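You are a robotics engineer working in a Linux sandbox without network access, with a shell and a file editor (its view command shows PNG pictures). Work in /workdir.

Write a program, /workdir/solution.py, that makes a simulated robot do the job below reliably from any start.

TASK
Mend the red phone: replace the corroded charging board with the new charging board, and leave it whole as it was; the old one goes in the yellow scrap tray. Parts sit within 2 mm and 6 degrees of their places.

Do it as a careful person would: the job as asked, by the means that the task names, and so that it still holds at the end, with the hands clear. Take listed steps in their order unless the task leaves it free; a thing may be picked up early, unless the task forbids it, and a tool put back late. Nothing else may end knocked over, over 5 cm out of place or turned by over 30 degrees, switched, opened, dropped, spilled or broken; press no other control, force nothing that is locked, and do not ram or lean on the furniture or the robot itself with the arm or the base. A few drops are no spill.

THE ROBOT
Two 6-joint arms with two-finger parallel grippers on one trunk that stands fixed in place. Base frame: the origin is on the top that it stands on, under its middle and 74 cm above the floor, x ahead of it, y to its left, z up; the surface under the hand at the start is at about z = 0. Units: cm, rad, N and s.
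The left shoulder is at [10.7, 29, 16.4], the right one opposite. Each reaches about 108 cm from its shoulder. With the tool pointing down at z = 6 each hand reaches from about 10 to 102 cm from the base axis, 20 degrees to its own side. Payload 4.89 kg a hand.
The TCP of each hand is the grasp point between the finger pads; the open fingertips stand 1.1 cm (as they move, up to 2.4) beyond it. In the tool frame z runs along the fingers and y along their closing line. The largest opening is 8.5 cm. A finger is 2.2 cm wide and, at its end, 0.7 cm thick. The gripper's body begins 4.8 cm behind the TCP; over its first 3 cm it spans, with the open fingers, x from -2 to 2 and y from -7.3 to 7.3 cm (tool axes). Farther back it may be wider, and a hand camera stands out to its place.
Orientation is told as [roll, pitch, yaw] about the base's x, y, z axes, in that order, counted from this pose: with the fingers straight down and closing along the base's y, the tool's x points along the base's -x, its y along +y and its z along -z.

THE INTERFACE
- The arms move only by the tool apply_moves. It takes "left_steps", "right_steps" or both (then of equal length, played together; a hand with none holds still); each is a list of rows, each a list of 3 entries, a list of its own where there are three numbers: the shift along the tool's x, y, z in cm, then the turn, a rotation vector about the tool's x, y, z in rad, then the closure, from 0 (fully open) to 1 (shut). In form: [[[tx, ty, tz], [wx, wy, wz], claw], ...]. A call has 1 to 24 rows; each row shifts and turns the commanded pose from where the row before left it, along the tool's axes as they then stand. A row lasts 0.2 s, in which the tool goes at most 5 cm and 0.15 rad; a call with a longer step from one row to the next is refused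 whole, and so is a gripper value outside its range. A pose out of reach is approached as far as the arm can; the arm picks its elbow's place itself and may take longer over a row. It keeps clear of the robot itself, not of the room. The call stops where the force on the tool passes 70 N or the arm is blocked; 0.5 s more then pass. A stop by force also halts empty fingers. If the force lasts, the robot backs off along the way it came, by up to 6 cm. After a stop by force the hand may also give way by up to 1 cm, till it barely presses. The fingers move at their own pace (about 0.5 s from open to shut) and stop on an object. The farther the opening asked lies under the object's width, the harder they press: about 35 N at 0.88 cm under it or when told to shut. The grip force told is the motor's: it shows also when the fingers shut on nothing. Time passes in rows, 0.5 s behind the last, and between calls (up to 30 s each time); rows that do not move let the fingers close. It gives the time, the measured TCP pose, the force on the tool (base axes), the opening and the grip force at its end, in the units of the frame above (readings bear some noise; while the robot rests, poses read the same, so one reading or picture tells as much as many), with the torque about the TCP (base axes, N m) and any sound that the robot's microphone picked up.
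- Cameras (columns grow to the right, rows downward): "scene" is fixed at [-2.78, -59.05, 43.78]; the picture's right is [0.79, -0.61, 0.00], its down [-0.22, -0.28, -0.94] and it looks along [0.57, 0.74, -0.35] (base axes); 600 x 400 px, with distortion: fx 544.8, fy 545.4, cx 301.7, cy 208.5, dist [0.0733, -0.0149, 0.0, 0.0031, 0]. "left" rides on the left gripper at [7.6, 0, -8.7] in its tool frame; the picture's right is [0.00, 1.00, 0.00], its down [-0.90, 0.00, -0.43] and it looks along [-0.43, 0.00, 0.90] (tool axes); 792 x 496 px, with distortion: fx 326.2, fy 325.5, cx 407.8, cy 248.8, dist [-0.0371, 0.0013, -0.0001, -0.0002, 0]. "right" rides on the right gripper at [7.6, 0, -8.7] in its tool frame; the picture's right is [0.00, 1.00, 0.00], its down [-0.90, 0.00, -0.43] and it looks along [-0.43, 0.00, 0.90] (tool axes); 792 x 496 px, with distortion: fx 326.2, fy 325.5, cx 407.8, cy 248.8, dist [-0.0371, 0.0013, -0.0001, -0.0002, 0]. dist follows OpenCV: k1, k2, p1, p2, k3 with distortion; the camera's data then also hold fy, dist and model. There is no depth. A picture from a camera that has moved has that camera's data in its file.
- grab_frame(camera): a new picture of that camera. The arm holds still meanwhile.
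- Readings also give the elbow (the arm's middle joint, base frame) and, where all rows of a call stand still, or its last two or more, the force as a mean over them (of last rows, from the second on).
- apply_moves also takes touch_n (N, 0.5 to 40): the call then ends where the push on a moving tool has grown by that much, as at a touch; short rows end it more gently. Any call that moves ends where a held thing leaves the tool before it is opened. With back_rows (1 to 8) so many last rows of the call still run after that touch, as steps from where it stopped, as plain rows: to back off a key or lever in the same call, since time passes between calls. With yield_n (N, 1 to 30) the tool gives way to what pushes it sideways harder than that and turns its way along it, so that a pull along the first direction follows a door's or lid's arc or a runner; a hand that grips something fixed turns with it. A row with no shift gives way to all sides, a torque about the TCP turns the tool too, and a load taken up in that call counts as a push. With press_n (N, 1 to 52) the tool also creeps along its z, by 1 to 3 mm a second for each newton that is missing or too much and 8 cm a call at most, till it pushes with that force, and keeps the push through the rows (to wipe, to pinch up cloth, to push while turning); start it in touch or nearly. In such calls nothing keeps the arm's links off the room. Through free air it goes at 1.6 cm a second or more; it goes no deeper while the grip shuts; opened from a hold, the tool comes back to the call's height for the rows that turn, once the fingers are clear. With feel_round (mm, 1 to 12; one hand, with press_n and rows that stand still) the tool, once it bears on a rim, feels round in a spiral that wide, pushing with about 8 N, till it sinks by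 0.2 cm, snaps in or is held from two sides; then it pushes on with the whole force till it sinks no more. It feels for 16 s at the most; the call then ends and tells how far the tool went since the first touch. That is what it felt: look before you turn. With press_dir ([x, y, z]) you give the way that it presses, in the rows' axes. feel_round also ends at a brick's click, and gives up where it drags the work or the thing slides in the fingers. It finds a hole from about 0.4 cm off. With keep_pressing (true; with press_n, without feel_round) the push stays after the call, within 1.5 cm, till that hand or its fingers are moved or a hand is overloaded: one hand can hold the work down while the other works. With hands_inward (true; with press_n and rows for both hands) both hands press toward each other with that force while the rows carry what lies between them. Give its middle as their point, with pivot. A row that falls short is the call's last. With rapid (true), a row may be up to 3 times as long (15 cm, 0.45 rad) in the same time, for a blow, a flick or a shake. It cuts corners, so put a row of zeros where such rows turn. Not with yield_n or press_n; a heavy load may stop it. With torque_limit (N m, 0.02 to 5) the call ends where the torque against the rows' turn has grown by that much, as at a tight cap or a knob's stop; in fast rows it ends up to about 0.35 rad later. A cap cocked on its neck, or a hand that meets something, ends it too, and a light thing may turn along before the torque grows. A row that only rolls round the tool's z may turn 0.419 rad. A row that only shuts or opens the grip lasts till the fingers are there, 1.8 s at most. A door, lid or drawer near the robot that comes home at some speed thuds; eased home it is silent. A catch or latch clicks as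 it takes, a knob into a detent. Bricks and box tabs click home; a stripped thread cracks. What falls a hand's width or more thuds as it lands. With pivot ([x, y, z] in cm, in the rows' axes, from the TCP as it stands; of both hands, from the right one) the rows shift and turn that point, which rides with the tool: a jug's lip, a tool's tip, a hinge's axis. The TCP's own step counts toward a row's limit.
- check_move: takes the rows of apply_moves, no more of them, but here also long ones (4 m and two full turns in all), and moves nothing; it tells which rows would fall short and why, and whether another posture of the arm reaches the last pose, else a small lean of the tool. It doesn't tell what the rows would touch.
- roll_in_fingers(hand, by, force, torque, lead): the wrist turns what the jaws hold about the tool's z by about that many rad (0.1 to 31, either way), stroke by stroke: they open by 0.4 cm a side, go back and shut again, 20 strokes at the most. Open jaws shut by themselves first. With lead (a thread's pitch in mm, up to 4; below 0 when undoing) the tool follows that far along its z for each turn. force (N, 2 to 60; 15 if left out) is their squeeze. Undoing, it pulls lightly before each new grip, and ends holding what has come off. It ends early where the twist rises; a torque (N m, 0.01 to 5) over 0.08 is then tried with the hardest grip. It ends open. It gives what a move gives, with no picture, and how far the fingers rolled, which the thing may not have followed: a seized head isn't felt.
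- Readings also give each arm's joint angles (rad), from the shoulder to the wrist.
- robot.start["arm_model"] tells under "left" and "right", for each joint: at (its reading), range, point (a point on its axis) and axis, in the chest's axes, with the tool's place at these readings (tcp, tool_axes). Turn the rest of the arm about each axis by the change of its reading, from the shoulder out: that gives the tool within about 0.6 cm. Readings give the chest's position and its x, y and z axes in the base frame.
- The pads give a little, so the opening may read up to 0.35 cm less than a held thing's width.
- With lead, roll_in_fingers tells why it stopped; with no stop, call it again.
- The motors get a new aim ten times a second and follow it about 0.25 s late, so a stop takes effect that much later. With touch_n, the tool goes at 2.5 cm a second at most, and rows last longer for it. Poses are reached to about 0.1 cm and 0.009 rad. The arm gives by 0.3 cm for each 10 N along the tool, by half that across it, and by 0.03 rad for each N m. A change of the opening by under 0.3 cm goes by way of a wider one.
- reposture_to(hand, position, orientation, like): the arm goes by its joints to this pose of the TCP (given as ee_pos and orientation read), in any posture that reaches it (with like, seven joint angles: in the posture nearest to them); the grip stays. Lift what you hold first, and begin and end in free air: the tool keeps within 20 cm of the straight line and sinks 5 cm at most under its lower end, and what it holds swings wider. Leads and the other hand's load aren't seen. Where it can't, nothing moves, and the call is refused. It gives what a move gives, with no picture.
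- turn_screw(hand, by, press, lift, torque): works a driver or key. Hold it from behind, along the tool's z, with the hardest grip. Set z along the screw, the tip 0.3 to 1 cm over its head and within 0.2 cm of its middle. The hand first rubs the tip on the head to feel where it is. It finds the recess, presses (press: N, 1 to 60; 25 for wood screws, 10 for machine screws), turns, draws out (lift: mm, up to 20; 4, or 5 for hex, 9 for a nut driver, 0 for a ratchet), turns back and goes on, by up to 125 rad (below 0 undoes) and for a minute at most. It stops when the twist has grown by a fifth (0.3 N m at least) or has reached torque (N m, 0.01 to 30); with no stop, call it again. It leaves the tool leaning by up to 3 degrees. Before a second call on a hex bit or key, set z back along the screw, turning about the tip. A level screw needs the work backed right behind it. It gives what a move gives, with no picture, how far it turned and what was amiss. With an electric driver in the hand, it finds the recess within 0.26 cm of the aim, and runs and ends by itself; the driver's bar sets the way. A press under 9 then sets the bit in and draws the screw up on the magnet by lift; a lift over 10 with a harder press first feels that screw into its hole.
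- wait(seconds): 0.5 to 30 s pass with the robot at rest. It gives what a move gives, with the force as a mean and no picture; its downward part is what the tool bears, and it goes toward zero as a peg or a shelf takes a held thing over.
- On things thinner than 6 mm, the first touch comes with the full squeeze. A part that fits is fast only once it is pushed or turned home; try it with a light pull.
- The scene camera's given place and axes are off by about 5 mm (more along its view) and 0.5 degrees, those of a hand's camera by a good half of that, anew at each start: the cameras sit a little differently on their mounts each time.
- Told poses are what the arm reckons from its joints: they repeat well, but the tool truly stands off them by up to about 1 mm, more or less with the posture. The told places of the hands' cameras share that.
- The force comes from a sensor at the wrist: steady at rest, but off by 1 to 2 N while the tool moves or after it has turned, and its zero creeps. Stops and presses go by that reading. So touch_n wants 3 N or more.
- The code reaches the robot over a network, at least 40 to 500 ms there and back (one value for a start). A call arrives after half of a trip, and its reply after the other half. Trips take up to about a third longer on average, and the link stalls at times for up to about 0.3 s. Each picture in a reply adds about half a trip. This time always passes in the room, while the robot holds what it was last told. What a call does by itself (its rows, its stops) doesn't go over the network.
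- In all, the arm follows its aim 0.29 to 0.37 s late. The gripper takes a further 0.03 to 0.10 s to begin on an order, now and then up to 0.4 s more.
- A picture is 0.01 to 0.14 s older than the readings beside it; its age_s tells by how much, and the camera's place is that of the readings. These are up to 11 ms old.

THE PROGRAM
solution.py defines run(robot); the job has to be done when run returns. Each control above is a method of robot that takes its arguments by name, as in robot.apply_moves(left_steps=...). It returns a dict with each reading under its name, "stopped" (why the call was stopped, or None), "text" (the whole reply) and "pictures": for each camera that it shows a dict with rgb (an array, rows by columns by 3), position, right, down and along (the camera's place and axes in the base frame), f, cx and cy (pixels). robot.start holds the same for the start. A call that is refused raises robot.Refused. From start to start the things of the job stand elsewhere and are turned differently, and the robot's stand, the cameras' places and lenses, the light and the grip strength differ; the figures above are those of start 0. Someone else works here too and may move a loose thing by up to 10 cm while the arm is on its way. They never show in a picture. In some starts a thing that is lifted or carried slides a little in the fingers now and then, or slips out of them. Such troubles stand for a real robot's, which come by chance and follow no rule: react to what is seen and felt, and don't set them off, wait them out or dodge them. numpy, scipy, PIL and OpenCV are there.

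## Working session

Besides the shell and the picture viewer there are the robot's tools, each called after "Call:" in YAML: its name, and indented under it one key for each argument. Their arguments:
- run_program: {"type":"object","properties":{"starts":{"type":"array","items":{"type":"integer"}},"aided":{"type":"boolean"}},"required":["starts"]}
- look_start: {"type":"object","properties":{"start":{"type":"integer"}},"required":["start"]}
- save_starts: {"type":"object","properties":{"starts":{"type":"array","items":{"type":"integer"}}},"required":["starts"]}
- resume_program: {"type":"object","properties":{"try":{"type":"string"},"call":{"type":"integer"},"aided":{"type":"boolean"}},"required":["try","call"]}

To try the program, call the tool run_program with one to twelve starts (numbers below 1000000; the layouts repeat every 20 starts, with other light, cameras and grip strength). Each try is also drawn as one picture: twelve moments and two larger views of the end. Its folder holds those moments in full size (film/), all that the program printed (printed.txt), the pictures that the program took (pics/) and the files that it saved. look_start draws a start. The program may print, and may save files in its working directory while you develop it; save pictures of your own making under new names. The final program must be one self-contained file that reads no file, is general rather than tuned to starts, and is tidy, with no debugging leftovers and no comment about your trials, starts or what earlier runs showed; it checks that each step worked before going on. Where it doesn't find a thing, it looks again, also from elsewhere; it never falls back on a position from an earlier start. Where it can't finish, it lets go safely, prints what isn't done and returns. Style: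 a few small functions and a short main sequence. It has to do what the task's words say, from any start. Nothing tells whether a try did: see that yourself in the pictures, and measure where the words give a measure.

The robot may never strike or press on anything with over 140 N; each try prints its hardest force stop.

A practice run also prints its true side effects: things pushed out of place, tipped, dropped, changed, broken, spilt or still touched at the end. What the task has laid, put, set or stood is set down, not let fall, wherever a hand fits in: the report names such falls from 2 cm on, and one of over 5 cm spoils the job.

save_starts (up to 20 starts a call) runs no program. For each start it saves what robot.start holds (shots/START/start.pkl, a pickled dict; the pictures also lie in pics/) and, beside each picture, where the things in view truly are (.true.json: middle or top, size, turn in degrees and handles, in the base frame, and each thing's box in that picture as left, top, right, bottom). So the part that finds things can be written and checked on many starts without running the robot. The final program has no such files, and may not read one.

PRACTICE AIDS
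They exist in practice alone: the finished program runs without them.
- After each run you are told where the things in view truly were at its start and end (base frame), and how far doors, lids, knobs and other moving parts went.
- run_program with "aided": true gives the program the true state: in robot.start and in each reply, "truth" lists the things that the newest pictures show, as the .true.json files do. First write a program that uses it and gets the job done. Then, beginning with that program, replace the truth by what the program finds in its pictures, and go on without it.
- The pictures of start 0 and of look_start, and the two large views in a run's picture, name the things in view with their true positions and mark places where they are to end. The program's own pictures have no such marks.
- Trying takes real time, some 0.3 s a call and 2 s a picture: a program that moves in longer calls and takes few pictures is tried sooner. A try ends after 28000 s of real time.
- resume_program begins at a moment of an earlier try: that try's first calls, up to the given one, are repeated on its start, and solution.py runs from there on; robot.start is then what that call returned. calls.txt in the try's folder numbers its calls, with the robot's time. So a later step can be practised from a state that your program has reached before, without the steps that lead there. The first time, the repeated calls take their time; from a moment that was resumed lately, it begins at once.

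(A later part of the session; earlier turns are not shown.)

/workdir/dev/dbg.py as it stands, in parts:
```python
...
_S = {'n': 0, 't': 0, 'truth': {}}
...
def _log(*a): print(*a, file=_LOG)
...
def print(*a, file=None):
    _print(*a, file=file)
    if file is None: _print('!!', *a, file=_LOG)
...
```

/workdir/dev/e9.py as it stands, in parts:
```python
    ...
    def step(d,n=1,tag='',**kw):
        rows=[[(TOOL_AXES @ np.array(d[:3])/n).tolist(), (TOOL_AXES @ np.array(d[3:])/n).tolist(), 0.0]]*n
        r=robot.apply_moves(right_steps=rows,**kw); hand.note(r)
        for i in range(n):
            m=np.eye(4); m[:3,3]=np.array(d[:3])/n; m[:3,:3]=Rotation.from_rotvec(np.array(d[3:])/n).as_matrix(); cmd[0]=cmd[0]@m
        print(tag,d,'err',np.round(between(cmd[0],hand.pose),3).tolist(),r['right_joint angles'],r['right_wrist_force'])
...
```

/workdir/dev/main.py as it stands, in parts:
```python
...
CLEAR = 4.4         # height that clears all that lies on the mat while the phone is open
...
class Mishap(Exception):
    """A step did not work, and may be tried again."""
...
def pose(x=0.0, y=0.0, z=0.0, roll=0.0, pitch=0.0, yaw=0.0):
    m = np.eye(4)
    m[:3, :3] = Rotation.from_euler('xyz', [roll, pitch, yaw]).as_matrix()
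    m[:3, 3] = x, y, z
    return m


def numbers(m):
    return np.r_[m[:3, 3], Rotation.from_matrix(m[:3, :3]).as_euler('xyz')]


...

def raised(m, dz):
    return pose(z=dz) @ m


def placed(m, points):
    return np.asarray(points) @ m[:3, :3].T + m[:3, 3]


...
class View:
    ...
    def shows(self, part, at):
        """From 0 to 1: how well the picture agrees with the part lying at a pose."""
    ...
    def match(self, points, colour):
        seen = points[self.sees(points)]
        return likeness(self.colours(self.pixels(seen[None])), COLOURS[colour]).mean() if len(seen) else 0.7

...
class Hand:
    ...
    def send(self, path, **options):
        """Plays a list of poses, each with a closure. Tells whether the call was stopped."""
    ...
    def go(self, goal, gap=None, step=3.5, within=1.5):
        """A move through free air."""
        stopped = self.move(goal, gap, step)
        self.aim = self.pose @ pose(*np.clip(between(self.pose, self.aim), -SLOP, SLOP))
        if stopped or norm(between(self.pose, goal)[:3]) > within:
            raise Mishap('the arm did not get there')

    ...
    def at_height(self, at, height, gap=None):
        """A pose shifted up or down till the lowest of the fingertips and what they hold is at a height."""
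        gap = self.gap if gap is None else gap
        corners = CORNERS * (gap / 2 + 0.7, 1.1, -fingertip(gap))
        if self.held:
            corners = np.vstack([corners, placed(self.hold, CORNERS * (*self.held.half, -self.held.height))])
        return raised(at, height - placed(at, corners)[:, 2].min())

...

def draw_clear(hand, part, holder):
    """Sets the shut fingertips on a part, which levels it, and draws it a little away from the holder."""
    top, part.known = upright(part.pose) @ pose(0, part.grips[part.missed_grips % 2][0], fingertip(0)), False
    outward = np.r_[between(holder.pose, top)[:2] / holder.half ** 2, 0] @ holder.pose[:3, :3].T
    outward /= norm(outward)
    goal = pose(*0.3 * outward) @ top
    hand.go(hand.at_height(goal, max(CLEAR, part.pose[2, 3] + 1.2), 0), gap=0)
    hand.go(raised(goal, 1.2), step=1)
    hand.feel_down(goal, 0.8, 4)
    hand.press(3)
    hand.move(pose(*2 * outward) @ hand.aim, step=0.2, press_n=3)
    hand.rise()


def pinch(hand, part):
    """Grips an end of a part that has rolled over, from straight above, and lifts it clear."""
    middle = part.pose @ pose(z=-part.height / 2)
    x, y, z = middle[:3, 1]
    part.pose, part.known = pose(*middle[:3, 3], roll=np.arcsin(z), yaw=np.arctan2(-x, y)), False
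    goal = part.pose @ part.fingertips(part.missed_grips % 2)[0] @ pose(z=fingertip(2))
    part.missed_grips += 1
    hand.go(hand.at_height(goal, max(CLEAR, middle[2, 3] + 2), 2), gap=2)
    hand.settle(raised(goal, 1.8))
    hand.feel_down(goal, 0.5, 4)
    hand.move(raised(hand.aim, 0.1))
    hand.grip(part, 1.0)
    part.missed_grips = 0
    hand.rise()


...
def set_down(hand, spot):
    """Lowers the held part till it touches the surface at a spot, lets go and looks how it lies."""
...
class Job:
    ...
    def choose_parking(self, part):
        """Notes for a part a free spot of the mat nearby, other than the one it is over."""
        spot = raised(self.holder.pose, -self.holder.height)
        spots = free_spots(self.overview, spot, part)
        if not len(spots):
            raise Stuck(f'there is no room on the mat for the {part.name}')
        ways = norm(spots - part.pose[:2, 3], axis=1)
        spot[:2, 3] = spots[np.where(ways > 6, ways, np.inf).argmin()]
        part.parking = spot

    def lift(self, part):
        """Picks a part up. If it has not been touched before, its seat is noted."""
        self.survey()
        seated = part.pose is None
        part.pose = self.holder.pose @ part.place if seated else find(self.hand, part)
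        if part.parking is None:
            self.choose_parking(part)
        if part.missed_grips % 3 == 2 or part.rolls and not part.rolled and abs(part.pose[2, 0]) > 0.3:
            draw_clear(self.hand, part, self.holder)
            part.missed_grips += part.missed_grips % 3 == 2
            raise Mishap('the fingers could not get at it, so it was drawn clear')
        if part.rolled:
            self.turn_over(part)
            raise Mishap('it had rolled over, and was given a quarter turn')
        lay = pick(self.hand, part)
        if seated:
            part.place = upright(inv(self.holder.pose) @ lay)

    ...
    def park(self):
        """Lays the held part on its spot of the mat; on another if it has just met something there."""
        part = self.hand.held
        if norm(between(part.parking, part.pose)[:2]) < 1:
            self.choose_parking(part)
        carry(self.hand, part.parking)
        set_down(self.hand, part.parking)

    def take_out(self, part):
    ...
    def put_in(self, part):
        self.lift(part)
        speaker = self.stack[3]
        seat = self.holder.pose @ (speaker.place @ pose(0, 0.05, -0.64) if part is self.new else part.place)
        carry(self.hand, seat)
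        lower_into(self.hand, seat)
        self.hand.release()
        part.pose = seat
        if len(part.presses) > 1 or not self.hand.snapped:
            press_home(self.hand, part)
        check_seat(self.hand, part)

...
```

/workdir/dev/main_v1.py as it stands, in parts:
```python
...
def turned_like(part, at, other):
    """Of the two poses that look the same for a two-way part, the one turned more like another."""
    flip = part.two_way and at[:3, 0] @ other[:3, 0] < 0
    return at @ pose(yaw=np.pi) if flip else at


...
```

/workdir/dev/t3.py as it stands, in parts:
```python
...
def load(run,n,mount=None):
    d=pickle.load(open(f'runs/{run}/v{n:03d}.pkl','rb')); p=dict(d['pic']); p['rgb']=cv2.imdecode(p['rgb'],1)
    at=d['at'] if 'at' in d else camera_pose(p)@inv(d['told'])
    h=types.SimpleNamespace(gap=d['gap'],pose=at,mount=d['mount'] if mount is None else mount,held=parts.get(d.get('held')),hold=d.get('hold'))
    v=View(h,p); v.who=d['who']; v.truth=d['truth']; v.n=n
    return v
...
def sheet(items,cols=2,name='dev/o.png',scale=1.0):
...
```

```bash
cd /workdir && ls runs | tail -8 && cat dev/flexdrop.py && cat dev/dbg.py && cat dev/fl.py && ls runs/031_start7 | head -20 && ls runs/031_start7/film && python3 - <<'E'
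import json,glob
f=sorted(glob.glob('shots/0/pics/*.true.json'))
print(f)
d=json.load(open(f[0]))
print(json.dumps(d)[:2500])
E
```

```text
028_start7
029_start7
030_start1
030_start7
031_start10
031_start14
031_start3
031_start7

# ================= practice only: the strip is taken out and put back again and again, and dropped on the way
_carry = carry
def _drop(hand, target, f):
    a, b = numbers(hand.aim), numbers(hand.at_height(target @ inv(hand.hold), CLEAR)); d = b - a
    d[5] = (d[5] + np.pi) % (2 * np.pi) - np.pi
    n = int(max(norm(d[:3]) / 3, abs(d[5]) / 0.13)) + 1; k = int(f * n)
    path = [(pose(*(a + d * f * (i + 1) / (k + 1))), hand.claw) for i in range(k + 1)]
    w = hand.width; hand.held.pose = path[-1][0] @ hand.hold; part, hand.held = hand.held, None
    hand.send(path[:-1] + [(path[-1][0], 1 - (w + 0.8) / 8.5)])
    hand.send([(hand.aim, 1 - (w + 0.8) / 8.5)])
    _log('!! DROP', part.name, round(f, 2), numbers(part.pose))
    raise Mishap('dropped on purpose')
def carry(hand, target):
    if 'rng' not in _S: _S['rng'] = np.random.default_rng(int(hand.robot.start['pictures']['right']['rgb'].sum()) % 100003)
    if hand.side == 'right' and hand.held.name == 'flex strip' and _S.get('arm'):
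        out, rng = _S.pop('arm') == 'take_out', _S['rng']
        x = rng.uniform(5.5, 6.5) if rng.random() < 0.75 else rng.uniform(3.3, 4.3)
        f = x / 8.7 if out else 1 - x / 8.7
        if rng.random() < 0.5:
            a, b = numbers(hand.aim), numbers(hand.at_height(target @ inv(hand.hold), CLEAR)); d = b - a; d[5] = (d[5] + np.pi) % (2 * np.pi) - np.pi
            hand.move(pose(*(a + d * f))); _drop(hand, target, 0.001)
        _drop(hand, target, min(f + 0.15, 1))
    return _carry(hand, target)
_persist3 = Job.persist
def _persist4(self, step, part):
    if part.name == 'flex strip':
        _S['arm'] = step.__name__
    try:
        return _persist3(self, step, part)
    finally:
        if part.name == 'flex strip' and step.__name__ == 'put_in': part.pose = None
Job.persist = _persist4
def _steps(self):
    f = self.stack[4]
    return ([(self.find_phone, self.stack[0])] + [(self.take_out, p) for p in self.stack[:4]] + [(self.take_out, f), (self.put_in, f)] * _N)
Job.steps = _steps
_N = 3


# ================= practice logging (not part of the program)
import pickle as _pk, time as _tm, sys as _sys
np.set_printoptions(precision=3, suppress=True, linewidth=200)
_S = {'n': 0, 't': 0, 'truth': {}}
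_TN = {'back shell': 'red back shell', 'coil': 'grey charging coil', 'connector cover': 'silver connector cover', 'speaker': 'black speaker module', 'flex strip': 'brown flex strip', 'corroded board': 'corroded charging board', 'new board': 'new charging board', 'scrap tray': 'yellow scrap tray', 'phone holder': 'clamped phone'}
_LOG = open('log.txt', 'w', buffering=1)
def _log(*a): print(*a, file=_LOG)
_print = print
def print(*a, file=None):
    _print(*a, file=file)
    if file is None: _print('!!', *a, file=_LOG)
def _who(k=2):
    f = _sys._getframe(k); out = []
    while f and f.f_code.co_name != 'persist' and len(out) < 7:
        n = f.f_code.co_name
        if not n.startswith(('<', '_')) and n not in ('send', 'move', 'run', 'look', 'lift', 'find', 'stand_over'): out.append(n)
        f = f.f_back
    return '/'.join(out[::-1])
class _Robot:
    def __init__(s, r): s.r, s.start, s.Refused, s.k = r, r.start, r.Refused, 0
    def apply_moves(s, **kw):
        r = s.r.apply_moves(**kw); s.k += 1; d = 'left' if 'left_steps' in kw else 'right'; _S['t'] = r['t']
        _log(f"  #{s.k} {r['t']:.1f} {_who()} n={len(kw[d+'_steps'])}", r[d+'_ee_pos'], r[d+'_orientation'], 'F', r[d+'_wrist_force'], 'gap', r[d+'_finger_gap'], r[d+'_gripper_force'], r.get('heard') or '', (r['stopped'] or '').replace('the force on the tool changed by as much as', 'TOUCH')[:90].split('TOUCH')[0] + ('TOUCH' if 'changed by' in (r['stopped'] or '') else ''))
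        return r
    def wait(s, **kw):
        r = s.r.wait(**kw); s.k += 1
        if r.get('heard') or r.get('stopped'): _log(f'  #{s.k} wait', r.get('heard'), r.get('stopped'))
        return r
    def grab_frame(s, **kw):
        r = s.r.grab_frame(**kw); s.k += 1; _S['truth'] = {t['name']: t for t in r.get('truth', [])}
        return r
_look = Hand.look
def _look2(self):
    v = _look(self); _S['n'] += 1; v.n = _S['n']
    p = dict(v.picture); p['rgb'] = cv2.imencode('.png', p['rgb'])[1]
    _pk.dump({'pic': p, 'gap': v.gap, 'mount': self.mount, 'at': v.at, 'held': v.held and v.held.name, 'hold': v.hold, 'who': _who(), 'truth': _S['truth']}, open(f'v{v.n:03d}.pkl', 'wb'))
    return v
Hand.look = _look2
_best = best_fit
def best_fit(part, guesses, views, slack, least=0.4):
    t0 = _tm.time(); at = _best(part, guesses, views, slack, least); t = _S['truth'].get(_TN.get(part.name))
    _pk.dump({'part': part.name, 'guesses': guesses, 'views': [v.n for v in views], 'slack': slack, 'at': at, 'who': _who(), 'mount': views[0].hand.mount}, open(f'f{views[-1].n:03d}.pkl', 'wb'))
    _log(f' FIT v{views[-1].n} {part.name} {_who()}', *(['NONE'] if at is None else (numbers(at), [round(float(v.shows(part, at)), 2) for v in views], 'hand', between(views[-1].at, at)[:4])), *(('TRUE', t['centre'], t['yaw'], t['tilt']) if t else ()), f'{_tm.time()-t0:.1f}s')
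    return at
_persist = Job.persist
def _persist2(self, step, part):
    _log(f"== {step.__name__} {part.name} t={_S['t']}")
    r = _persist(self, step, part)
    if step.__name__ == 'find_phone': _log('MOUNT', numbers(self.hand.mount), 'holder', numbers(self.holder.pose))
    if step.__name__ in ('take_out', 'scrap'): _log('PLACE', part.name, numbers(part.place))
    return r
Job.persist = _persist2
_feel = Hand.feel_down
def _feel2(self, goal, beyond, force):
    a = between(goal, self.pose); r = _feel(self, goal, beyond, force); _log('   FEEL from', a, 'to', between(goal, self.pose)[:3]); return r
Hand.feel_down = _feel2
_run = run
def run(robot):
    _run(_Robot(robot)); print('END t', _S['t'])
import sys,re
for run in sys.argv[1:]:
    print('#####',run); L=open(f'runs/{run}/log.txt').read().splitlines(); line=''
    for i,l in enumerate(L):
        if l.startswith('=='):
            if line.count('|'): print(line)
            line=l[3:].split(' t=')[0]+': '
        elif l.startswith('!!') and 'on purpose' not in l:
            m=l[3:].split(': ',1)[-1]; line+='| '+(m[:34] if 'DROP' not in m else 'DROP')+' '
        elif 'FIT' in l and 'sight' in l and 'NONE' not in l and re.search(r'\[[0-9.]+, [0-9.]+\] hand',l) and 'holder' not in l:
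            n=[float(x) for x in re.findall(r'sight \[(.*?)\]',l)[0].split()]; t=re.findall(r'TRUE \[(.*?)\] (\S+) (\d+)',l)
            line+=f"<v{l.split()[1][1:]} {n[0]:.1f},{n[1]:.1f},{n[2]:.1f} r{n[3]:.2f} p{n[4]:.2f} s{re.findall(r'(..[0-9.]+, [0-9.]+). hand',l)[0][-9:]}"+(f" T{t[0][2]}" if t else '')+'> '
        elif l.startswith('  #') and ('limit' in l or 'blocked' in l): line+='FORCE '
    print(line)
calls.txt
f001.pkl
f003.pkl
f008.pkl
f009.pkl
f010.pkl
f011.pkl
f012.pkl
f013.pkl
f014.pkl
f015.pkl
f016.pkl
f017.pkl
f018.pkl
f019.pkl
f020.pkl
f021.pkl
f022.pkl
f023.pkl
f024.pkl
00_0s.png
01_39s.png
02_87s.png
03_129s.png
04_202s.png
05_280s.png
06_438s.png
07_605s.png
08_746s.png
09_873s.png
10_1078s.png
11_1214s.png
['shots/0/pics/000_left.true.json', 'shots/0/pics/000_right.true.json', 'shots/0/pics/000_scene.true.json']
{"time_s": 0.0, "things": [{"name": "new charging board", "centre": [27.8, -9.5, 1.7], "size": [2.8, 5.2, 0.4], "yaw": -90.0, "tilt": 0, "foot_top_z": [1.5, 1.9]}, {"name": "red back shell", "centre": [38.8, 13.5, 3.9], "size": [16.2, 7.8, 2.9], "yaw": -90.0, "tilt": 0, "foot_top_z": [2.5, 5.4], "box": [15, -20, 199, 73]}, {"name": "fix scrap", "top": [42.2, -5.8, 1.2], "size": [11.4, 8.4], "yaw": 80.0}, {"name": "phone repair leaflet", "centre": [64.2, 11.9, 13.3], "size": [42.0, 19.3, 26.5], "yaw": -90.0, "tilt": 0, "foot_top_z": [0.0, 26.5], "box": [-10, 166, 330, 425]}, {"name": "yellow scrap tray", "centre": [42.2, -5.8, 1.9], "size": [12.0, 9.0, 2.2], "yaw": 80.0, "tilt": 0, "foot_top_z": [0.8, 3.0], "box": [-8, 29, 47, 118]}, {"name": "clamped phone", "centre": [38.8, 13.5, 2.3], "size": [22.0, 11.6, 3.0], "yaw": -90.0, "tilt": 0, "foot_top_z": [0.8, 3.8], "box": [9, -21, 234, 91]}]}
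```

```bash
cd /workdir && python3 dev/fl.py 031_start7 031_start14 031_start3 031_start10 | cut -c1-1500; cat dev/t3.py; grep -n "FIT.*holder" runs/031_start7/log.txt | head -14 | cut -c1-150
```

```text
##### 031_start7
take_out flex strip: | DROP <v34 44.2,12.6,2.7 r0.01 p0.01 s.93, 0.92 T0> | the phone holder is not where it w 
put_in flex strip: | DROP <v52 43.4,13.9,3.4 r0.02 p0.89 s.43, 0.47 T90> | the fingers did not close on it <v57 43.1,13.9,2.7 r0.00 p0.52 s.72, 0.71 T35> | the fingers could not get at it, s <v62 43.1,13.5,2.7 r0.01 p0.49 s0.8, 0.77 T33> | the fingers could not get at it, s <v67 43.8,14.8,4.9 r-0.53 p-0.04 s.54, 0.52 T48> | the fingers did not close on it <v74 43.8,13.1,3.1 r0.04 p-0.77 s.67, 0.58 T48> | the fingers could not get at it, s <v79 43.2,13.5,2.6 r0.01 p0.02 s.93, 0.93 T0> | it lies askew in the fingers 
take_out flex strip: | DROP <v96 43.6,13.3,2.6 r0.00 p0.01 s.91, 0.92 T0> | the fingers came down on something <v102 43.6,13.2,2.7 r0.00 p0.01 s0.92, 0.9 T0> 
put_in flex strip: | DROP <v116 45.8,11.7,1.2 r0.01 p-0.03 s.66, 0.72 T180> | the fingers did not close on it <v121 45.9,11.7,1.2 r0.01 p-0.02 s.67, 0.72 T180> | the fingers did not close on it <v126 45.9,11.7,1.2 r0.01 p-0.02 s.67, 0.72 T180> | the fingers could not get at it, s <v131 45.9,11.7,1.2 r0.02 p-0.02 s.64, 0.72 T180> | the fingers did not close on it <v136 45.9,11.7,1.2 r0.02 p-0.02 s.66, 0.72 T180> | the fingers did not close on it <v141 45.9,11.7,1.2 r0.01 p-0.02 s.67, 0.72 T180> | the fingers could not get at it, s <v146 45.8,11.7,1.2 r0.02 p-0.01 s.67, 0.72 T180> | the fingers did not close on it <v151 45.8,11.6,1.1 r0.02 p-0.02 s.65, 0.72 T180> | the fingers did not close on it <v156 45.8,11.7,1.2 r0.01 p-0.01 s.67, 0.72 T180> | the fingers could not get at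 it, s <v161 45.9,11.6,1.2 r0.03 p-0.02 s.65, 0.72 T180> | the fingers did not close on it <v166 45.9,11.6,1.0 r0.04 p-0.01 s.64, 0.68 T180> | the fingers did not close on it <v171 45.8,11.7,1.2 r0.01 p-0.01 s.65, 0.71 T180> | the fingers could not get at it, s <v176 45.9,11.6,1.2 r0.02 p-0.02 s.66, 0.73 T180> | the fingers did not close on it <v181 45.9,11.6,1.2 r0.03 p-0.02 s.65, 0.74 T180> | the fingers did not close on it <v186 45.9,11.7,1.1 r0.02 p-0.02 s.66, 0.72 T180> | the fingers could not get at it, s | the flex strip gave trouble 16 tim |   put in (flex strip) |   take out (flex strip) |   put in (flex strip) | END t 1213.3 
##### 031_start14
take_out flex strip: | DROP <v34 39.0,9.8,2.4 r-0.01 p0.01 s.66, 0.72 T180> | the fingers did not close on it <v39 40.9,9.8,1.5 r0.00 p-0.41 s.91, 0.88 T29> | the fingers could not get at it, s <v44 41.1,9.8,1.5 r0.01 p-0.00 s.94, 0.93 T0> 
put_in flex strip: | the fingers came down on something <v52 41.1,9.8,1.5 r0.00 p-0.01 s.94, 0.94 T0> | the fingers could not get at it, s <v57 41.1,9.8,1.5 r-0.00 p-0.00 s.95, 0.95 T0> | the fingers came down on something <v63 41.1,9.8,1.4 r0.01 p-0.01 s.92, 0.93 T0> | the fingers came down on something <v69 41.1,9.8,1.4 r0.01 p-0.00 s.94, 0.95 T0> | the fingers could not get at it, s <v74 41.1,9.8,1.5 r-0.00 p-0.00 s.95, 0.95 T0> | the fingers came down on something <v80 41.1,9.8,1.5 r-0.00 p-0.00 s.93, 0.93 T0> | the fingers came down on something <v86 41.1,9.8,1.5 r0.00 p0.00 s.94, 0.94 T0> | the fingers could not get at it, s <v91 41.1,9.8,1.5 r0.01 p-0.01 s.95, 0.96 T0> | the flex strip is not where it was <v97 41.9,1.7,1.5 r0.01 p-0.00 s.95, 0.95 T0> | DROP <v104 39.1,5.7,2.5 r0.05 p0.01 s.93, 0.94 T3> | the fingers came down on something <v110 39.1,5.6,2.5 r0.05 p-0.01 s.92, 0.93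 T3> | the fingers did not close on it <v117 39.0,5.7,2.4 r0.05 p-0.01 s0.9, 0.94 T3> | the fingers could not get at it, s <v122 40.4,5.6,1.5 r0.01 p0.56 s.67, 0.61 T39> | it had rolled over, and was given  <v127 42.5,3.5,1.0 r0.05 p0.00 s0.68, 0.7 T180> | it had rolled over, and was given  <v132 48.6,25.5,1.0 r0.01 p-0.09 s.42, 0.42> | the fingers came down on something | the flex strip gave trouble 16 tim |   put in (flex strip) |   take out (flex strip) |   put in (flex strip) |   take out (flex strip) |   put in (flex strip) | END t 848.6 
##### 031_start3
take_out flex strip: | DROP <v34 45.3,6.9,1.6 r-0.00 p-0.55 s.63, 0.57 T48> | the fingers did not close on it <v39 45.3,6.9,1.6 r-0.01 p-0.59 s.59, 0.57 T48> | the fingers did not close on it <v44 45.3,6.9,1.6 r0.00 p0.60 s.59, 0.58 T48> | the fingers could not get at it, s <v49 45.3,6.9,1.6 r-0.00 p0.44 s.62, 0.62 T48> | the fingers did not close on it <v54 45.3,6.9,1.6 r0.01 p0.45 s.65, 0.63 T48> | the fingers did not close on it <v59 45.3,6.9,1.6 r0.01 p0.45 s.67, 0.63 T48> | the fingers could not get at it, s <v65 45.8,6.8,2.3 r-0.01 p-0.62 s.53, 0.41 T90> | the fingers did not close on it <v70 45.4,6.9,1.5 r0.01 p0.33 s.87, 0.86 T24> | the fingers could not get at it, s <v75 45.8,6.9,1.4 r-0.01 p0.75 s.58, 0.55 T48> | the fingers did not close on it <v80 45.8,6.9,1.4 r-0.00 p-0.72 s.56, 0.57 T48> | the fingers could not get at it, s <v85 45.8,6.9,1.4 r0.00 p-0.73 s.58, 0.56 T48> | the fingers did not close on it <v90 45.8,6.8,1.4 r-0.01 p0.76 s.56, 0.57 T48> | the fingers did not close on it <v95 45.8,6.8,1.4 r-0.02 p0.72 s.59, 0.56 T48> | the fingers could not get at it, s <v100 46.1,6.8,1.4 r0.01 p-0.72 s.57, 0.55 T48> | the fingers did not close on it <v105 46.1,6.8,1.4 r-0.00 p-0.77 s.56, 0.56 T48> | the fingers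 did not close on it | the flex strip gave trouble 16 tim |   take out (flex strip) |   put in (flex strip) |   take out (flex strip) |   put in (flex strip) |   take out (flex strip) |   put in (flex strip) | END t 666.5 
##### 031_start10
take_out flex strip: | DROP <v34 39.2,12.7,2.6 r0.01 p0.01 s.92, 0.92 T0> | the phone holder is not where it w 
put_in flex strip: | DROP <v52 40.7,11.5,1.4 r-0.10 p-0.00 s.66, 0.66 T180> | the fingers did not close on it <v57 40.7,11.5,1.2 r0.02 p-0.01 s.64, 0.71 T180> | the fingers did not close on it <v62 40.8,11.5,1.3 r0.02 p0.01 s.64, 0.71 T180> | the fingers could not get at it, s <v67 40.7,11.5,1.2 r0.02 p0.01 s.63, 0.71 T180> | the fingers did not close on it <v72 40.7,11.5,1.1 r0.02 p0.01 s0.65, 0.7 T180> | the fingers did not close on it <v77 40.7,11.5,1.2 r0.02 p0.01 s.65, 0.71 T180> | the fingers could not get at it, s <v82 40.8,11.5,1.1 r0.01 p0.01 s.64, 0.72 T180> | the fingers did not close on it <v87 40.7,11.5,1.2 r0.02 p0.02 s0.67, 0.7 T180> | the fingers did not close on it <v92 40.7,11.5,1.2 r0.02 p0.02 s.65, 0.72 T180> | the fingers could not get at it, s <v97 40.7,11.5,1.2 r0.01 p0.02 s0.63, 0.7 T180> | the fingers did not close on it <v102 40.8,11.5,1.3 r-0.02 p-0.00 s.64, 0.71 T180> | the fingers did not close on it <v107 40.8,11.5,1.3 r-0.01 p-0.01 s.66, 0.71 T180> | the fingers could not get at it, s <v112 40.7,11.5,1.2 r0.02 p0.01 s.67, 0.73 T180> | the fingers did not close on it <v117 40.7,11.5,1.3 r0.01 p-0.00 s.65, 0.71 T180> | the fingers did not close on it <v122 40.7,11.5,1.2 r0.02 p0.01 s.64, 0.72 T180> | the fingers could not get at it, s | the flex strip gave trouble 16 tim |   put in (flex strip) |   take out (flex strip) |   put in (flex strip) |   take out (flex strip) |   put in (flex strip) | END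 t 659.4 
import sys,pickle,time,types,glob,os; sys.path.insert(0,'dev')
from main import *
np.set_printoptions(precision=3, suppress=True, linewidth=200)
holder,stack,old,new,tray=make_parts(); parts={p.name:p for p in stack+[holder,old,new,tray]}
def load(run,n,mount=None):
    d=pickle.load(open(f'runs/{run}/v{n:03d}.pkl','rb')); p=dict(d['pic']); p['rgb']=cv2.imdecode(p['rgb'],1)
    at=d['at'] if 'at' in d else camera_pose(p)@inv(d['told'])
    h=types.SimpleNamespace(gap=d['gap'],pose=at,mount=d['mount'] if mount is None else mount,held=parts.get(d.get('held')),hold=d.get('hold'))
    v=View(h,p); v.who=d['who']; v.truth=d['truth']; v.n=n
    return v
def show(v): return np.ascontiguousarray((255*np.clip(v.rgb/255.,0,1)**0.66).astype(np.uint8)[:,:,::-1])
def sheet(items,cols=2,name='dev/o.png',scale=1.0):
    ims=[]
    for run,n in items:
        v=load(run,n); im=show(v)
        f=f'runs/{run}/f{n:03d}.pkl'
        if os.path.exists(f):
            d=pickle.load(open(f,'rb'))
            if d['at'] is not None and d['part'] in parts:
                for p in v.pixels(placed(d['at'],parts[d['part']].rim)): cv2.circle(im,tuple(np.rint(p).astype(int).tolist()),0,(255,0,255),-1)
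        im=np.ascontiguousarray(im[::-1,::-1]); cv2.putText(im,f'{run} v{n}',(5,20),0,0.6,(0,255,255),2); ims.append(cv2.resize(im,None,fx=scale,fy=scale,interpolation=cv2.INTER_AREA))
    while len(ims)%cols: ims.append(0*ims[0])
    cv2.imwrite(name,np.vstack([np.hstack(ims[i:i+cols]) for i in range(0,len(ims),cols)]))
16: FIT v8 phone holder take_out/survey/confirm [38.852 18.407  1.78   0.    -0.    -0.001] [0.8] hand [ -0.369   5.606 -20.173   0.003] TRUE [38.8, 1
18: FIT v9 phone holder take_out/survey/confirm [38.858 18.503  1.78   0.    -0.     0.001] [0.8] hand [-0.381  1.615 -8.223  0.004] TRUE [38.8, 18.5,
38: FIT v13 phone holder take_out/survey/confirm [38.824 18.487  1.78   0.    -0.     0.001] [0.95] hand [ -0.365   5.647 -20.12    0.002] TRUE [38.8,
40: FIT v14 phone holder take_out/survey/confirm [38.851 18.504  1.78   0.    -0.     0.001] [0.84] hand [-0.335  1.519 -8.218  0.002] TRUE [38.8, 18.
60: FIT v18 phone holder take_out/survey/confirm [38.772 18.5    1.78   0.     0.    -0.   ] [0.88] hand [ -0.307   5.712 -20.211  -0.002] TRUE [38.8,
62: FIT v19 phone holder take_out/survey/confirm [38.797 18.524  1.78   0.    -0.     0.001] [0.86] hand [-0.362  1.541 -8.153 -0.002] TRUE [38.8, 18.
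82: FIT v23 phone holder take_out/survey/confirm [38.803 18.495  1.78   0.    -0.     0.001] [0.91] hand [ -0.337   5.514 -20.25   -0.002] TRUE [38.8,
84: FIT v24 phone holder take_out/survey/confirm [38.829 18.533  1.78   0.    -0.     0.   ] [0.86] hand [-0.34   1.466 -8.222 -0.002] TRUE [38.8, 18.
105: FIT v28 phone holder take_out/survey/confirm [38.723 18.513  1.78   0.     0.     0.005] [0.93] hand [ -0.459   5.575 -20.21   -0.002] TRUE [38.7
107: FIT v29 phone holder take_out/survey/confirm [38.751 18.494  1.78   0.     0.     0.005] [0.81] hand [-0.417  1.49  -8.192 -0.002] TRUE [38.7, 18
129: FIT v35 phone holder take_out/survey/confirm NONE TRUE [38.7, 18.5, 2.3] -90.0 0 0.1s
132: FIT v36 phone holder take_out/survey/locate/sight [38.774 18.499  1.819  0.     0.     0.005] [0.71] hand [ -0.367   1.988 -18.167   0.002] TRUE 
135: FIT v38 phone holder take_out/survey/locate/sight [38.749 18.507  1.812  0.001  0.001  0.005] [0.72, 0.72] hand [ -0.364  -4.144 -14.607   0.003]
137: FIT v39 phone holder take_out/survey/confirm [38.755 18.5    1.78   0.     0.     0.007] [0.7] hand [ -0.375   5.633 -20.199   0.002] TRUE [38.7,
```

```bash
cd /workdir && python3 - <<'E'
import sys; sys.path.insert(0,'dev')
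from t3 import *
sheet([('031_start3',29),('031_start3',34),('031_start14',132),('031_start10',57)],2)
E
```

```text
(no output)
```

View /workdir/dev/o.png

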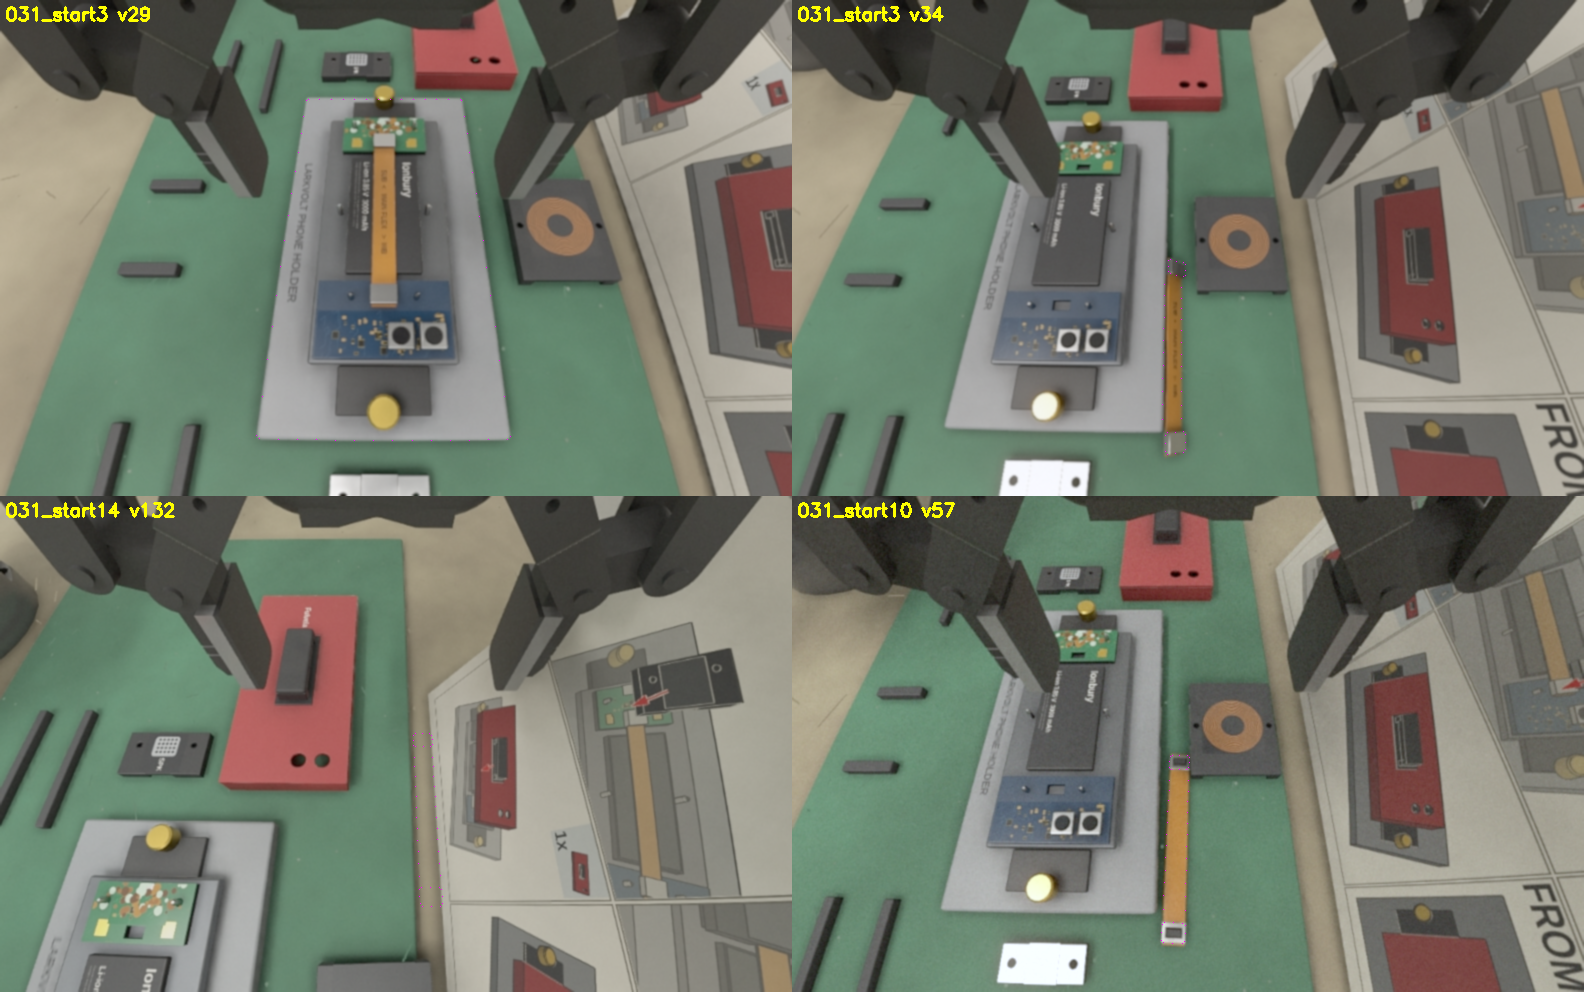

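```bash
cd /workdir && cat > dev/t14.py <<'E'
import sys; sys.path.insert(0,'dev')
from t3 import *
import collections
rows=collections.defaultdict(list)
for run in sorted(os.listdir('runs')):
    if int(run[:3])<20: continue
    for f in sorted(glob.glob(f'runs/{run}/f*.pkl')):
        d=pickle.load(open(f,'rb'))
        if d['at'] is None or 'sight' not in d['who'] or len(d['views'])<2 or d['part'] not in parts: continue
        part=parts[d['part']]; at=d['at']; r=[]
        for n in d['views']:
            v=load(run,n,d['mount'])
            c=[v.match(placed(at,s),k) for k,s in part.spots.items()]
            r.append((v.shows(part,at),np.mean(c),c[0]))
        rows[d['part']].append((run,n,np.min(r,0),numbers(at)))
for k,v in rows.items():
    v.sort(key=lambda r:r[2][2]); print(k,len(v),list(parts[k].spots))
    for r in v[:(8 if 'flex' in k else 3)]: print('  ',*r)
E
python3 dev/t14.py; grep -n -B6 -A2 "slipped" runs/02[56]_start{114,117,100}/log.txt 2>/dev/null | cut -c1-230
```

```text
back shell 45 ['red', 'dark']
   030_start1 3 [0.759 0.703 0.55 ] [33.764  8.561  3.819  0.005 -0.009 -0.004]
   020_start1 3 [0.766 0.703 0.56 ] [33.771  8.558  3.808  0.003 -0.008 -0.003]
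   026_start107 3 [0.788 0.742 0.603] [38.965 18.442  4.538  0.01  -0.006 -0.006]
new board 35 ['green', 'dark', 'yellow', 'silver']
   023_start3 10 [0.761 0.691 0.623] [27.807 -9.454  1.816 -0.006  0.003  0.002]
   026_start110 10 [0.742 0.714 0.627] [22.809 -4.438  1.789  0.02  -0.002 -0.   ]
   026_start117 10 [0.753 0.76  0.652] [27.736 -9.55   1.842  0.009 -0.019 -0.01 ]
scrap tray 76 ['yellow']
   026_start108 47 [0.699 0.691 0.691] [ 24.14  -12.733   2.873   0.      0.      2.993]
   026_start108 86 [0.662 0.702 0.702] [ 24.172 -12.729   2.892   0.     -0.      2.994]
   021_start8 101 [0.653 0.738 0.738] [ 24.052 -12.776   2.871   0.001  -0.002   2.995]
corroded board 28 ['green', 'dark', 'yellow']
   021_start8 104 [0.516 0.308 0.255] [ 24.095 -12.666   1.544  -0.006  -0.001  -0.152]
   026_start108 89 [0.529 0.345 0.328] [ 24.352 -12.685   1.478   0.026  -0.005  -0.149]
   024_start3 77 [0.621 0.447 0.344] [41.872 -1.568  1.552  0.005  0.159 -0.924]
coil 5 ['dark', 'orange']
   021_start8 76 [0.707 0.777 0.698] [43.392 21.739  1.717 -0.003 -0.002  0.047]
   021_start8 82 [0.694 0.778 0.698] [43.395 21.741  1.71   0.    -0.006  0.045]
   026_start117 80 [0.648 0.813 0.888] [41.547 13.828  3.866  0.006 -0.341  3.101]
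speaker 3 ['dark', 'silver']
   024_start7 42 [0.677 0.705 0.665] [44.532 24.926  2.553  0.029  0.414  0.092]
   023_start14 35 [0.743 0.801 0.686] [33.752 19.579  4.007  0.014 -0.011  0.   ]
   024_start14 35 [0.743 0.799 0.689] [33.724 19.576  4.038  0.004 -0.006 -0.002]
flex strip 141 ['orange', 'silver']
   028_start7 57 [0.403 0.381 0.   ] [47.503  8.602  1.403  0.065 -0.997 -0.051]
   028_start7 69 [0.406 0.39  0.   ] [47.547  8.575  1.658  0.004 -0.999 -0.013]
   028_start7 84 [0.404 0.403 0.   ] [47.523  8.46   1.639 -0.008 -1.019  0.01 ]
   030_start1 41 [0.466 0.431 0.   ] [42.539 -1.445  1.695  0.056 -0.903 -0.055]
   028_start7 90 [0.417 0.427 0.   ] [47.486  8.524  1.67   0.009 -0.999 -0.015]
   028_start7 63 [0.425 0.351 0.   ] [47.485  8.425  1.689 -0.017 -0.979  0.005]
   024_start14 83 [0.465 0.419 0.   ] [40.251 20.748  1.995  0.02   1.058  0.008]
   031_start3 65 [0.407 0.479 0.   ] [45.816  6.826  2.302 -0.009 -0.619  3.101]
phone holder 16 ['silver']
   024_start3 24 [0.522 0.769 0.769] [38.783 13.525  1.803  0.001  0.    -0.001]
   031_start7 38 [0.717 0.772 0.772] [38.749 18.507  1.812  0.001  0.001  0.005]
   023_start14 51 [0.711 0.782 0.782] [33.736 13.514  1.833  0.001  0.     0.   ]
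connector cover 4 ['silver', 'dark']
   024_start3 41 [0.63  0.451 0.898] [38.762  5.056  3.697  0.156  0.008 -0.008]
   024_start3 48 [0.646 0.487 0.906] [38.383  5.154  3.633  0.151 -0.001  0.002]
   024_start3 54 [0.63  0.487 0.91 ] [38.36   5.16   3.611  0.168  0.     0.001]
runs/026_start114/log.txt-125-   FEEL from [ 0.027 -0.05   0.715 -0.003  0.    -0.003] to [ 0.006 -0.05   0.045]
runs/026_start114/log.txt-126-  #147 176.8 take_out/pick n=1 [33.88, 18.7, 5.74] [0.0, 0.005, 1.576] F [-0.7, -0.2, 0.1] gap 1.99 0.0  
runs/026_start114/log.txt-127- FIT v37 flex strip take_out/pick/confirm [33.809 13.827  3.647  0.    -0.    -0.   ] [0.94] hand [-0.097 -4.876 -2.118  0.003] 0.1s
runs/026_start114/log.txt-128-  #150 179.9 take_out/pick/grip/fingers n=3 [33.81, 18.71, 5.76] [-0.002, -0.003, 1.576] F [-1.4, -0.5, 0.3] gap 1.32 26.3  
runs/026_start114/log.txt-129-  #151 181.5 take_out/pick/rise/go n=4 [33.86, 18.67, 7.25] [-0.002, -0.003, 1.576] F [-0.3, -0.7, 0.1] gap 1.32 26.9 pop 
runs/026_start114/log.txt-130-  #152 183.2 take_out/park/carry/go n=5 [42.51, 8.06, 7.23] [0.0, -0.005, 1.576] F [-1.2, -0.2, 0.3] gap 0.36 0.1  
runs/026_start114/log.txt:131:!! flex strip: it slipped out of the fingers
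runs/026_start114/log.txt-132-  #153 184.0 rise/go n=1 [42.52, 8.06, 7.24] [-0.002, -0.003, 1.576] F [-0.5, -0.3, 0.2] gap 0.36 0.1  stopped in row 1 (right hand): the held thing left the tool; the commanded pose is now the
runs/026_start114/log.txt-133-!! flex strip: the arm did not get there
--
runs/026_start117/log.txt-291-   FEEL from [-0.021 -0.018  1.108 -0.002  0.    -0.002] to [-0.042  0.014 -0.202]
runs/026_start117/log.txt-292-  #329 401.6 put_in/pick n=1 [49.45, 13.74, 2.91] [0.0, 0.003, 1.564] F [-0.2, 0.3, 0.0] gap 6.43 0.1  
runs/026_start117/log.txt-293- FIT v75 coil put_in/pick/confirm [49.485 13.718  1.727 -0.001 -0.001 -0.006] [0.79] hand [ 0.025 -0.018 -1.173  0.002] 0.1s
runs/026_start117/log.txt-294-  #332 404.4 put_in/pick/grip/fingers n=3 [49.46, 13.74, 2.92] [0.0, 0.003, 1.562] F [0.3, 0.2, 0.1] gap 5.71 37.3  
runs/026_start117/log.txt-295-  #333 406.7 put_in/pick/rise/go n=8 [49.47, 13.75, 6.56] [0.0, 0.002, 1.564] F [-0.1, 0.2, -0.8] gap 5.71 38.1  
runs/026_start117/log.txt-296-  #334 408.3 put_in/carry/go n=4 [39.85, 13.88, 6.59] [0.001, 0.003, 1.564] F [-0.2, 0.3, 0.2] gap 4.68 0.1  stopped in row 4 (right hand): the held thing left the tool; the commanded pose is now the
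runs/026_start117/log.txt:297:!! coil: it slipped out of the fingers
runs/026_start117/log.txt-298-  #335 409.4 rise/go n=2 [39.83, 13.87, 8.05] [0.0, 0.003, 1.564] F [0.0, -0.1, -0.5] gap 4.68 0.2  
runs/026_start117/log.txt-299-  #336 411.1 put_in/survey/go n=4 [38.73, 7.2, 22.26] [-0.002, 0.0, 1.562] F [0.6, 0.5, -0.4] gap 8.52 0.1  
--
runs/026_start100/log.txt-146-   FEEL from [-0.03   0.006  0.767 -0.     0.002 -0.002] to [-0.03   0.026  0.027]
runs/026_start100/log.txt-147-  #169 234.3 scrap/pick n=1 [38.82, 19.59, 4.95] [0.002, 0.0, 1.568] F [0.0, 0.1, 0.3] gap 5.92 0.1  
runs/026_start100/log.txt-148- FIT v42 corroded board scrap/pick/confirm [38.777 19.624  3.17   0.001  0.    -0.001] [0.76] hand [-0.04   0.034 -1.78   0.001] 0.1s
runs/026_start100/log.txt-149-  #172 237.6 scrap/pick/grip/fingers n=3 [38.83, 19.59, 4.97] [0.002, 0.0, 1.568] F [0.5, -0.1, 0.3] gap 5.19 32.4  
runs/026_start100/log.txt-150-  #173 239.3 scrap/pick/rise/go n=4 [38.85, 19.57, 6.57] [0.002, 0.0, 1.568] F [0.2, 0.5, -0.8] gap 5.19 33.3  
runs/026_start100/log.txt-151-  #174 241.5 scrap/carry/go n=14 [40.16, 8.82, 6.65] [0.005, 0.002, 0.824] F [-1.6, -1.4, 1.1] gap 4.21 0.1  stopped in row 8 (right hand): the held thing left the tool; the commanded pose is now the
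runs/026_start100/log.txt:152:!! corroded board: it slipped out of the fingers
runs/026_start100/log.txt-153-  #175 242.8 rise/go n=2 [40.18, 8.97, 8.06] [0.007, 0.004, 0.838] F [-1.7, -2.0, 1.0] gap 4.21 0.0  
runs/026_start100/log.txt-154-  #176 244.9 scrap/in_tray/locate/sight/go n=6 [40.11, 6.9, 20.19] [0.003, -0.001, 1.583] F [-0.5, 0.0, 0.3] gap 8.47 0.1  
```

```bash
cd /workdir && cp dev/main.py dev/main_v3a.py && python3 - <<'E'
s=open('dev/main.py').read()
a=s.index('def draw_clear('); b=s.index('def pinch(')
s=s[:a]+s[b:]
old=s[s.index("        if part.missed_grips % 3 == 2 or"):s.index("        if part.rolled:\n            self.turn_over")]
s=s.replace(old,'')
s=s.replace('''def carry(hand, target):
    """Takes the held part to above a pose, as low as clears everything."""
    hand.go(hand.at_height(target @ inv(hand.hold), CLEAR), step=3)
''','''def carry(hand, *poses):
    """Takes the held part to above each pose in turn, as low as clears everything."""
    for at in poses:
        hand.go(hand.at_height(at @ inv(hand.hold), CLEAR), step=3)
''')
s=s.replace('''def raised(m, dz):''','''def turned_like(m, other):
    """A pose at the place of the one, with the axes of the other."""
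    return pose(*(m - other)[:3, 3]) @ other


def raised(m, dz):''')
s=s.replace('''        """Notes for a part a free spot of the mat nearby, other than the one it is over."""
        spot = raised(self.holder.pose, -self.holder.height)
''','''        """Notes for a part a free spot of the mat nearby, other than the one it is over.

        A part that rolls is carried and laid slantwise: falling along an edge would roll it into the corner.
        """
        spot = self.holder.pose @ pose(z=-self.holder.height, yaw=-np.pi / 4 * part.rolls)
''')
s=s.replace('''        carry(self.hand, part.parking)
        set_down(self.hand, part.parking)
''','''        carry(self.hand, turned_like(part.pose, part.parking), part.parking)
        set_down(self.hand, part.parking)
''')
s=s.replace('''        carry(self.hand, seat)
        lower_into''','''        carry(self.hand, turned_like(seat, part.parking), seat)
        lower_into''')
open('dev/main.py','w').write(s)
E
cat > dev/flexdrop.py <<'E'

# ================= practice only: the strip is taken out and put back again and again, and dropped on the way
_carry = carry
def _drop(hand, target, f):
    a, b = numbers(hand.aim), numbers(hand.at_height(target @ inv(hand.hold), CLEAR)); d = b - a
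    d[5] = (d[5] + np.pi) % (2 * np.pi) - np.pi
    n = int(max(norm(d[:3]) / 3, abs(d[5]) / 0.13)) + 1; k = int(f * n)
    path = [(pose(*(a + d * f * (i + 1) / (k + 1))), hand.claw) for i in range(k + 1)]
    w = hand.width; hand.held.pose = path[-1][0] @ hand.hold; part, hand.held = hand.held, None
    hand.send(path[:-1] + [(path[-1][0], 1 - (w + 0.8) / 8.5)])
    hand.send([(hand.aim, 1 - (w + 0.8) / 8.5)])
    _log('!! DROP', part.name, round(f, 2), numbers(part.pose))
    raise Mishap('dropped on purpose')
def carry(hand, *poses):
    if 'rng' not in _S: _S['rng'] = np.random.default_rng(int(hand.robot.start['pictures']['right']['rgb'].sum()) % 100003)
    if hand.side == 'right' and hand.held.name == 'flex strip' and _S.get('arm'):
        out, rng = _S.pop('arm') == 'take_out', _S['rng']
        leg = int(out) if rng.random() < 0.8 else int(not out)
        _carry(hand, *poses[:leg])
        _drop(hand, poses[leg], rng.uniform(0.1, 1))
    return _carry(hand, *poses)
_persist3 = Job.persist
def _persist4(self, step, part):
    if part.name == 'flex strip':
        _S['arm'] = step.__name__
    try:
        return _persist3(self, step, part)
    finally:
        if part.name == 'flex strip' and step.__name__ == 'put_in': part.pose = None
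Job.persist = _persist4
def _steps(self):
    f = self.stack[4]
    return ([(self.find_phone, self.stack[0])] + [(self.take_out, p) for p in self.stack[:4]] + [(self.take_out, f), (self.put_in, f)] * _N)
Job.steps = _steps
_N = 4
E
cat dev/main.py dev/dbg.py dev/flexdrop.py > solution.py && python3 -c "import ast;ast.parse(open('solution.py').read())"
```

```text
(no output)
```

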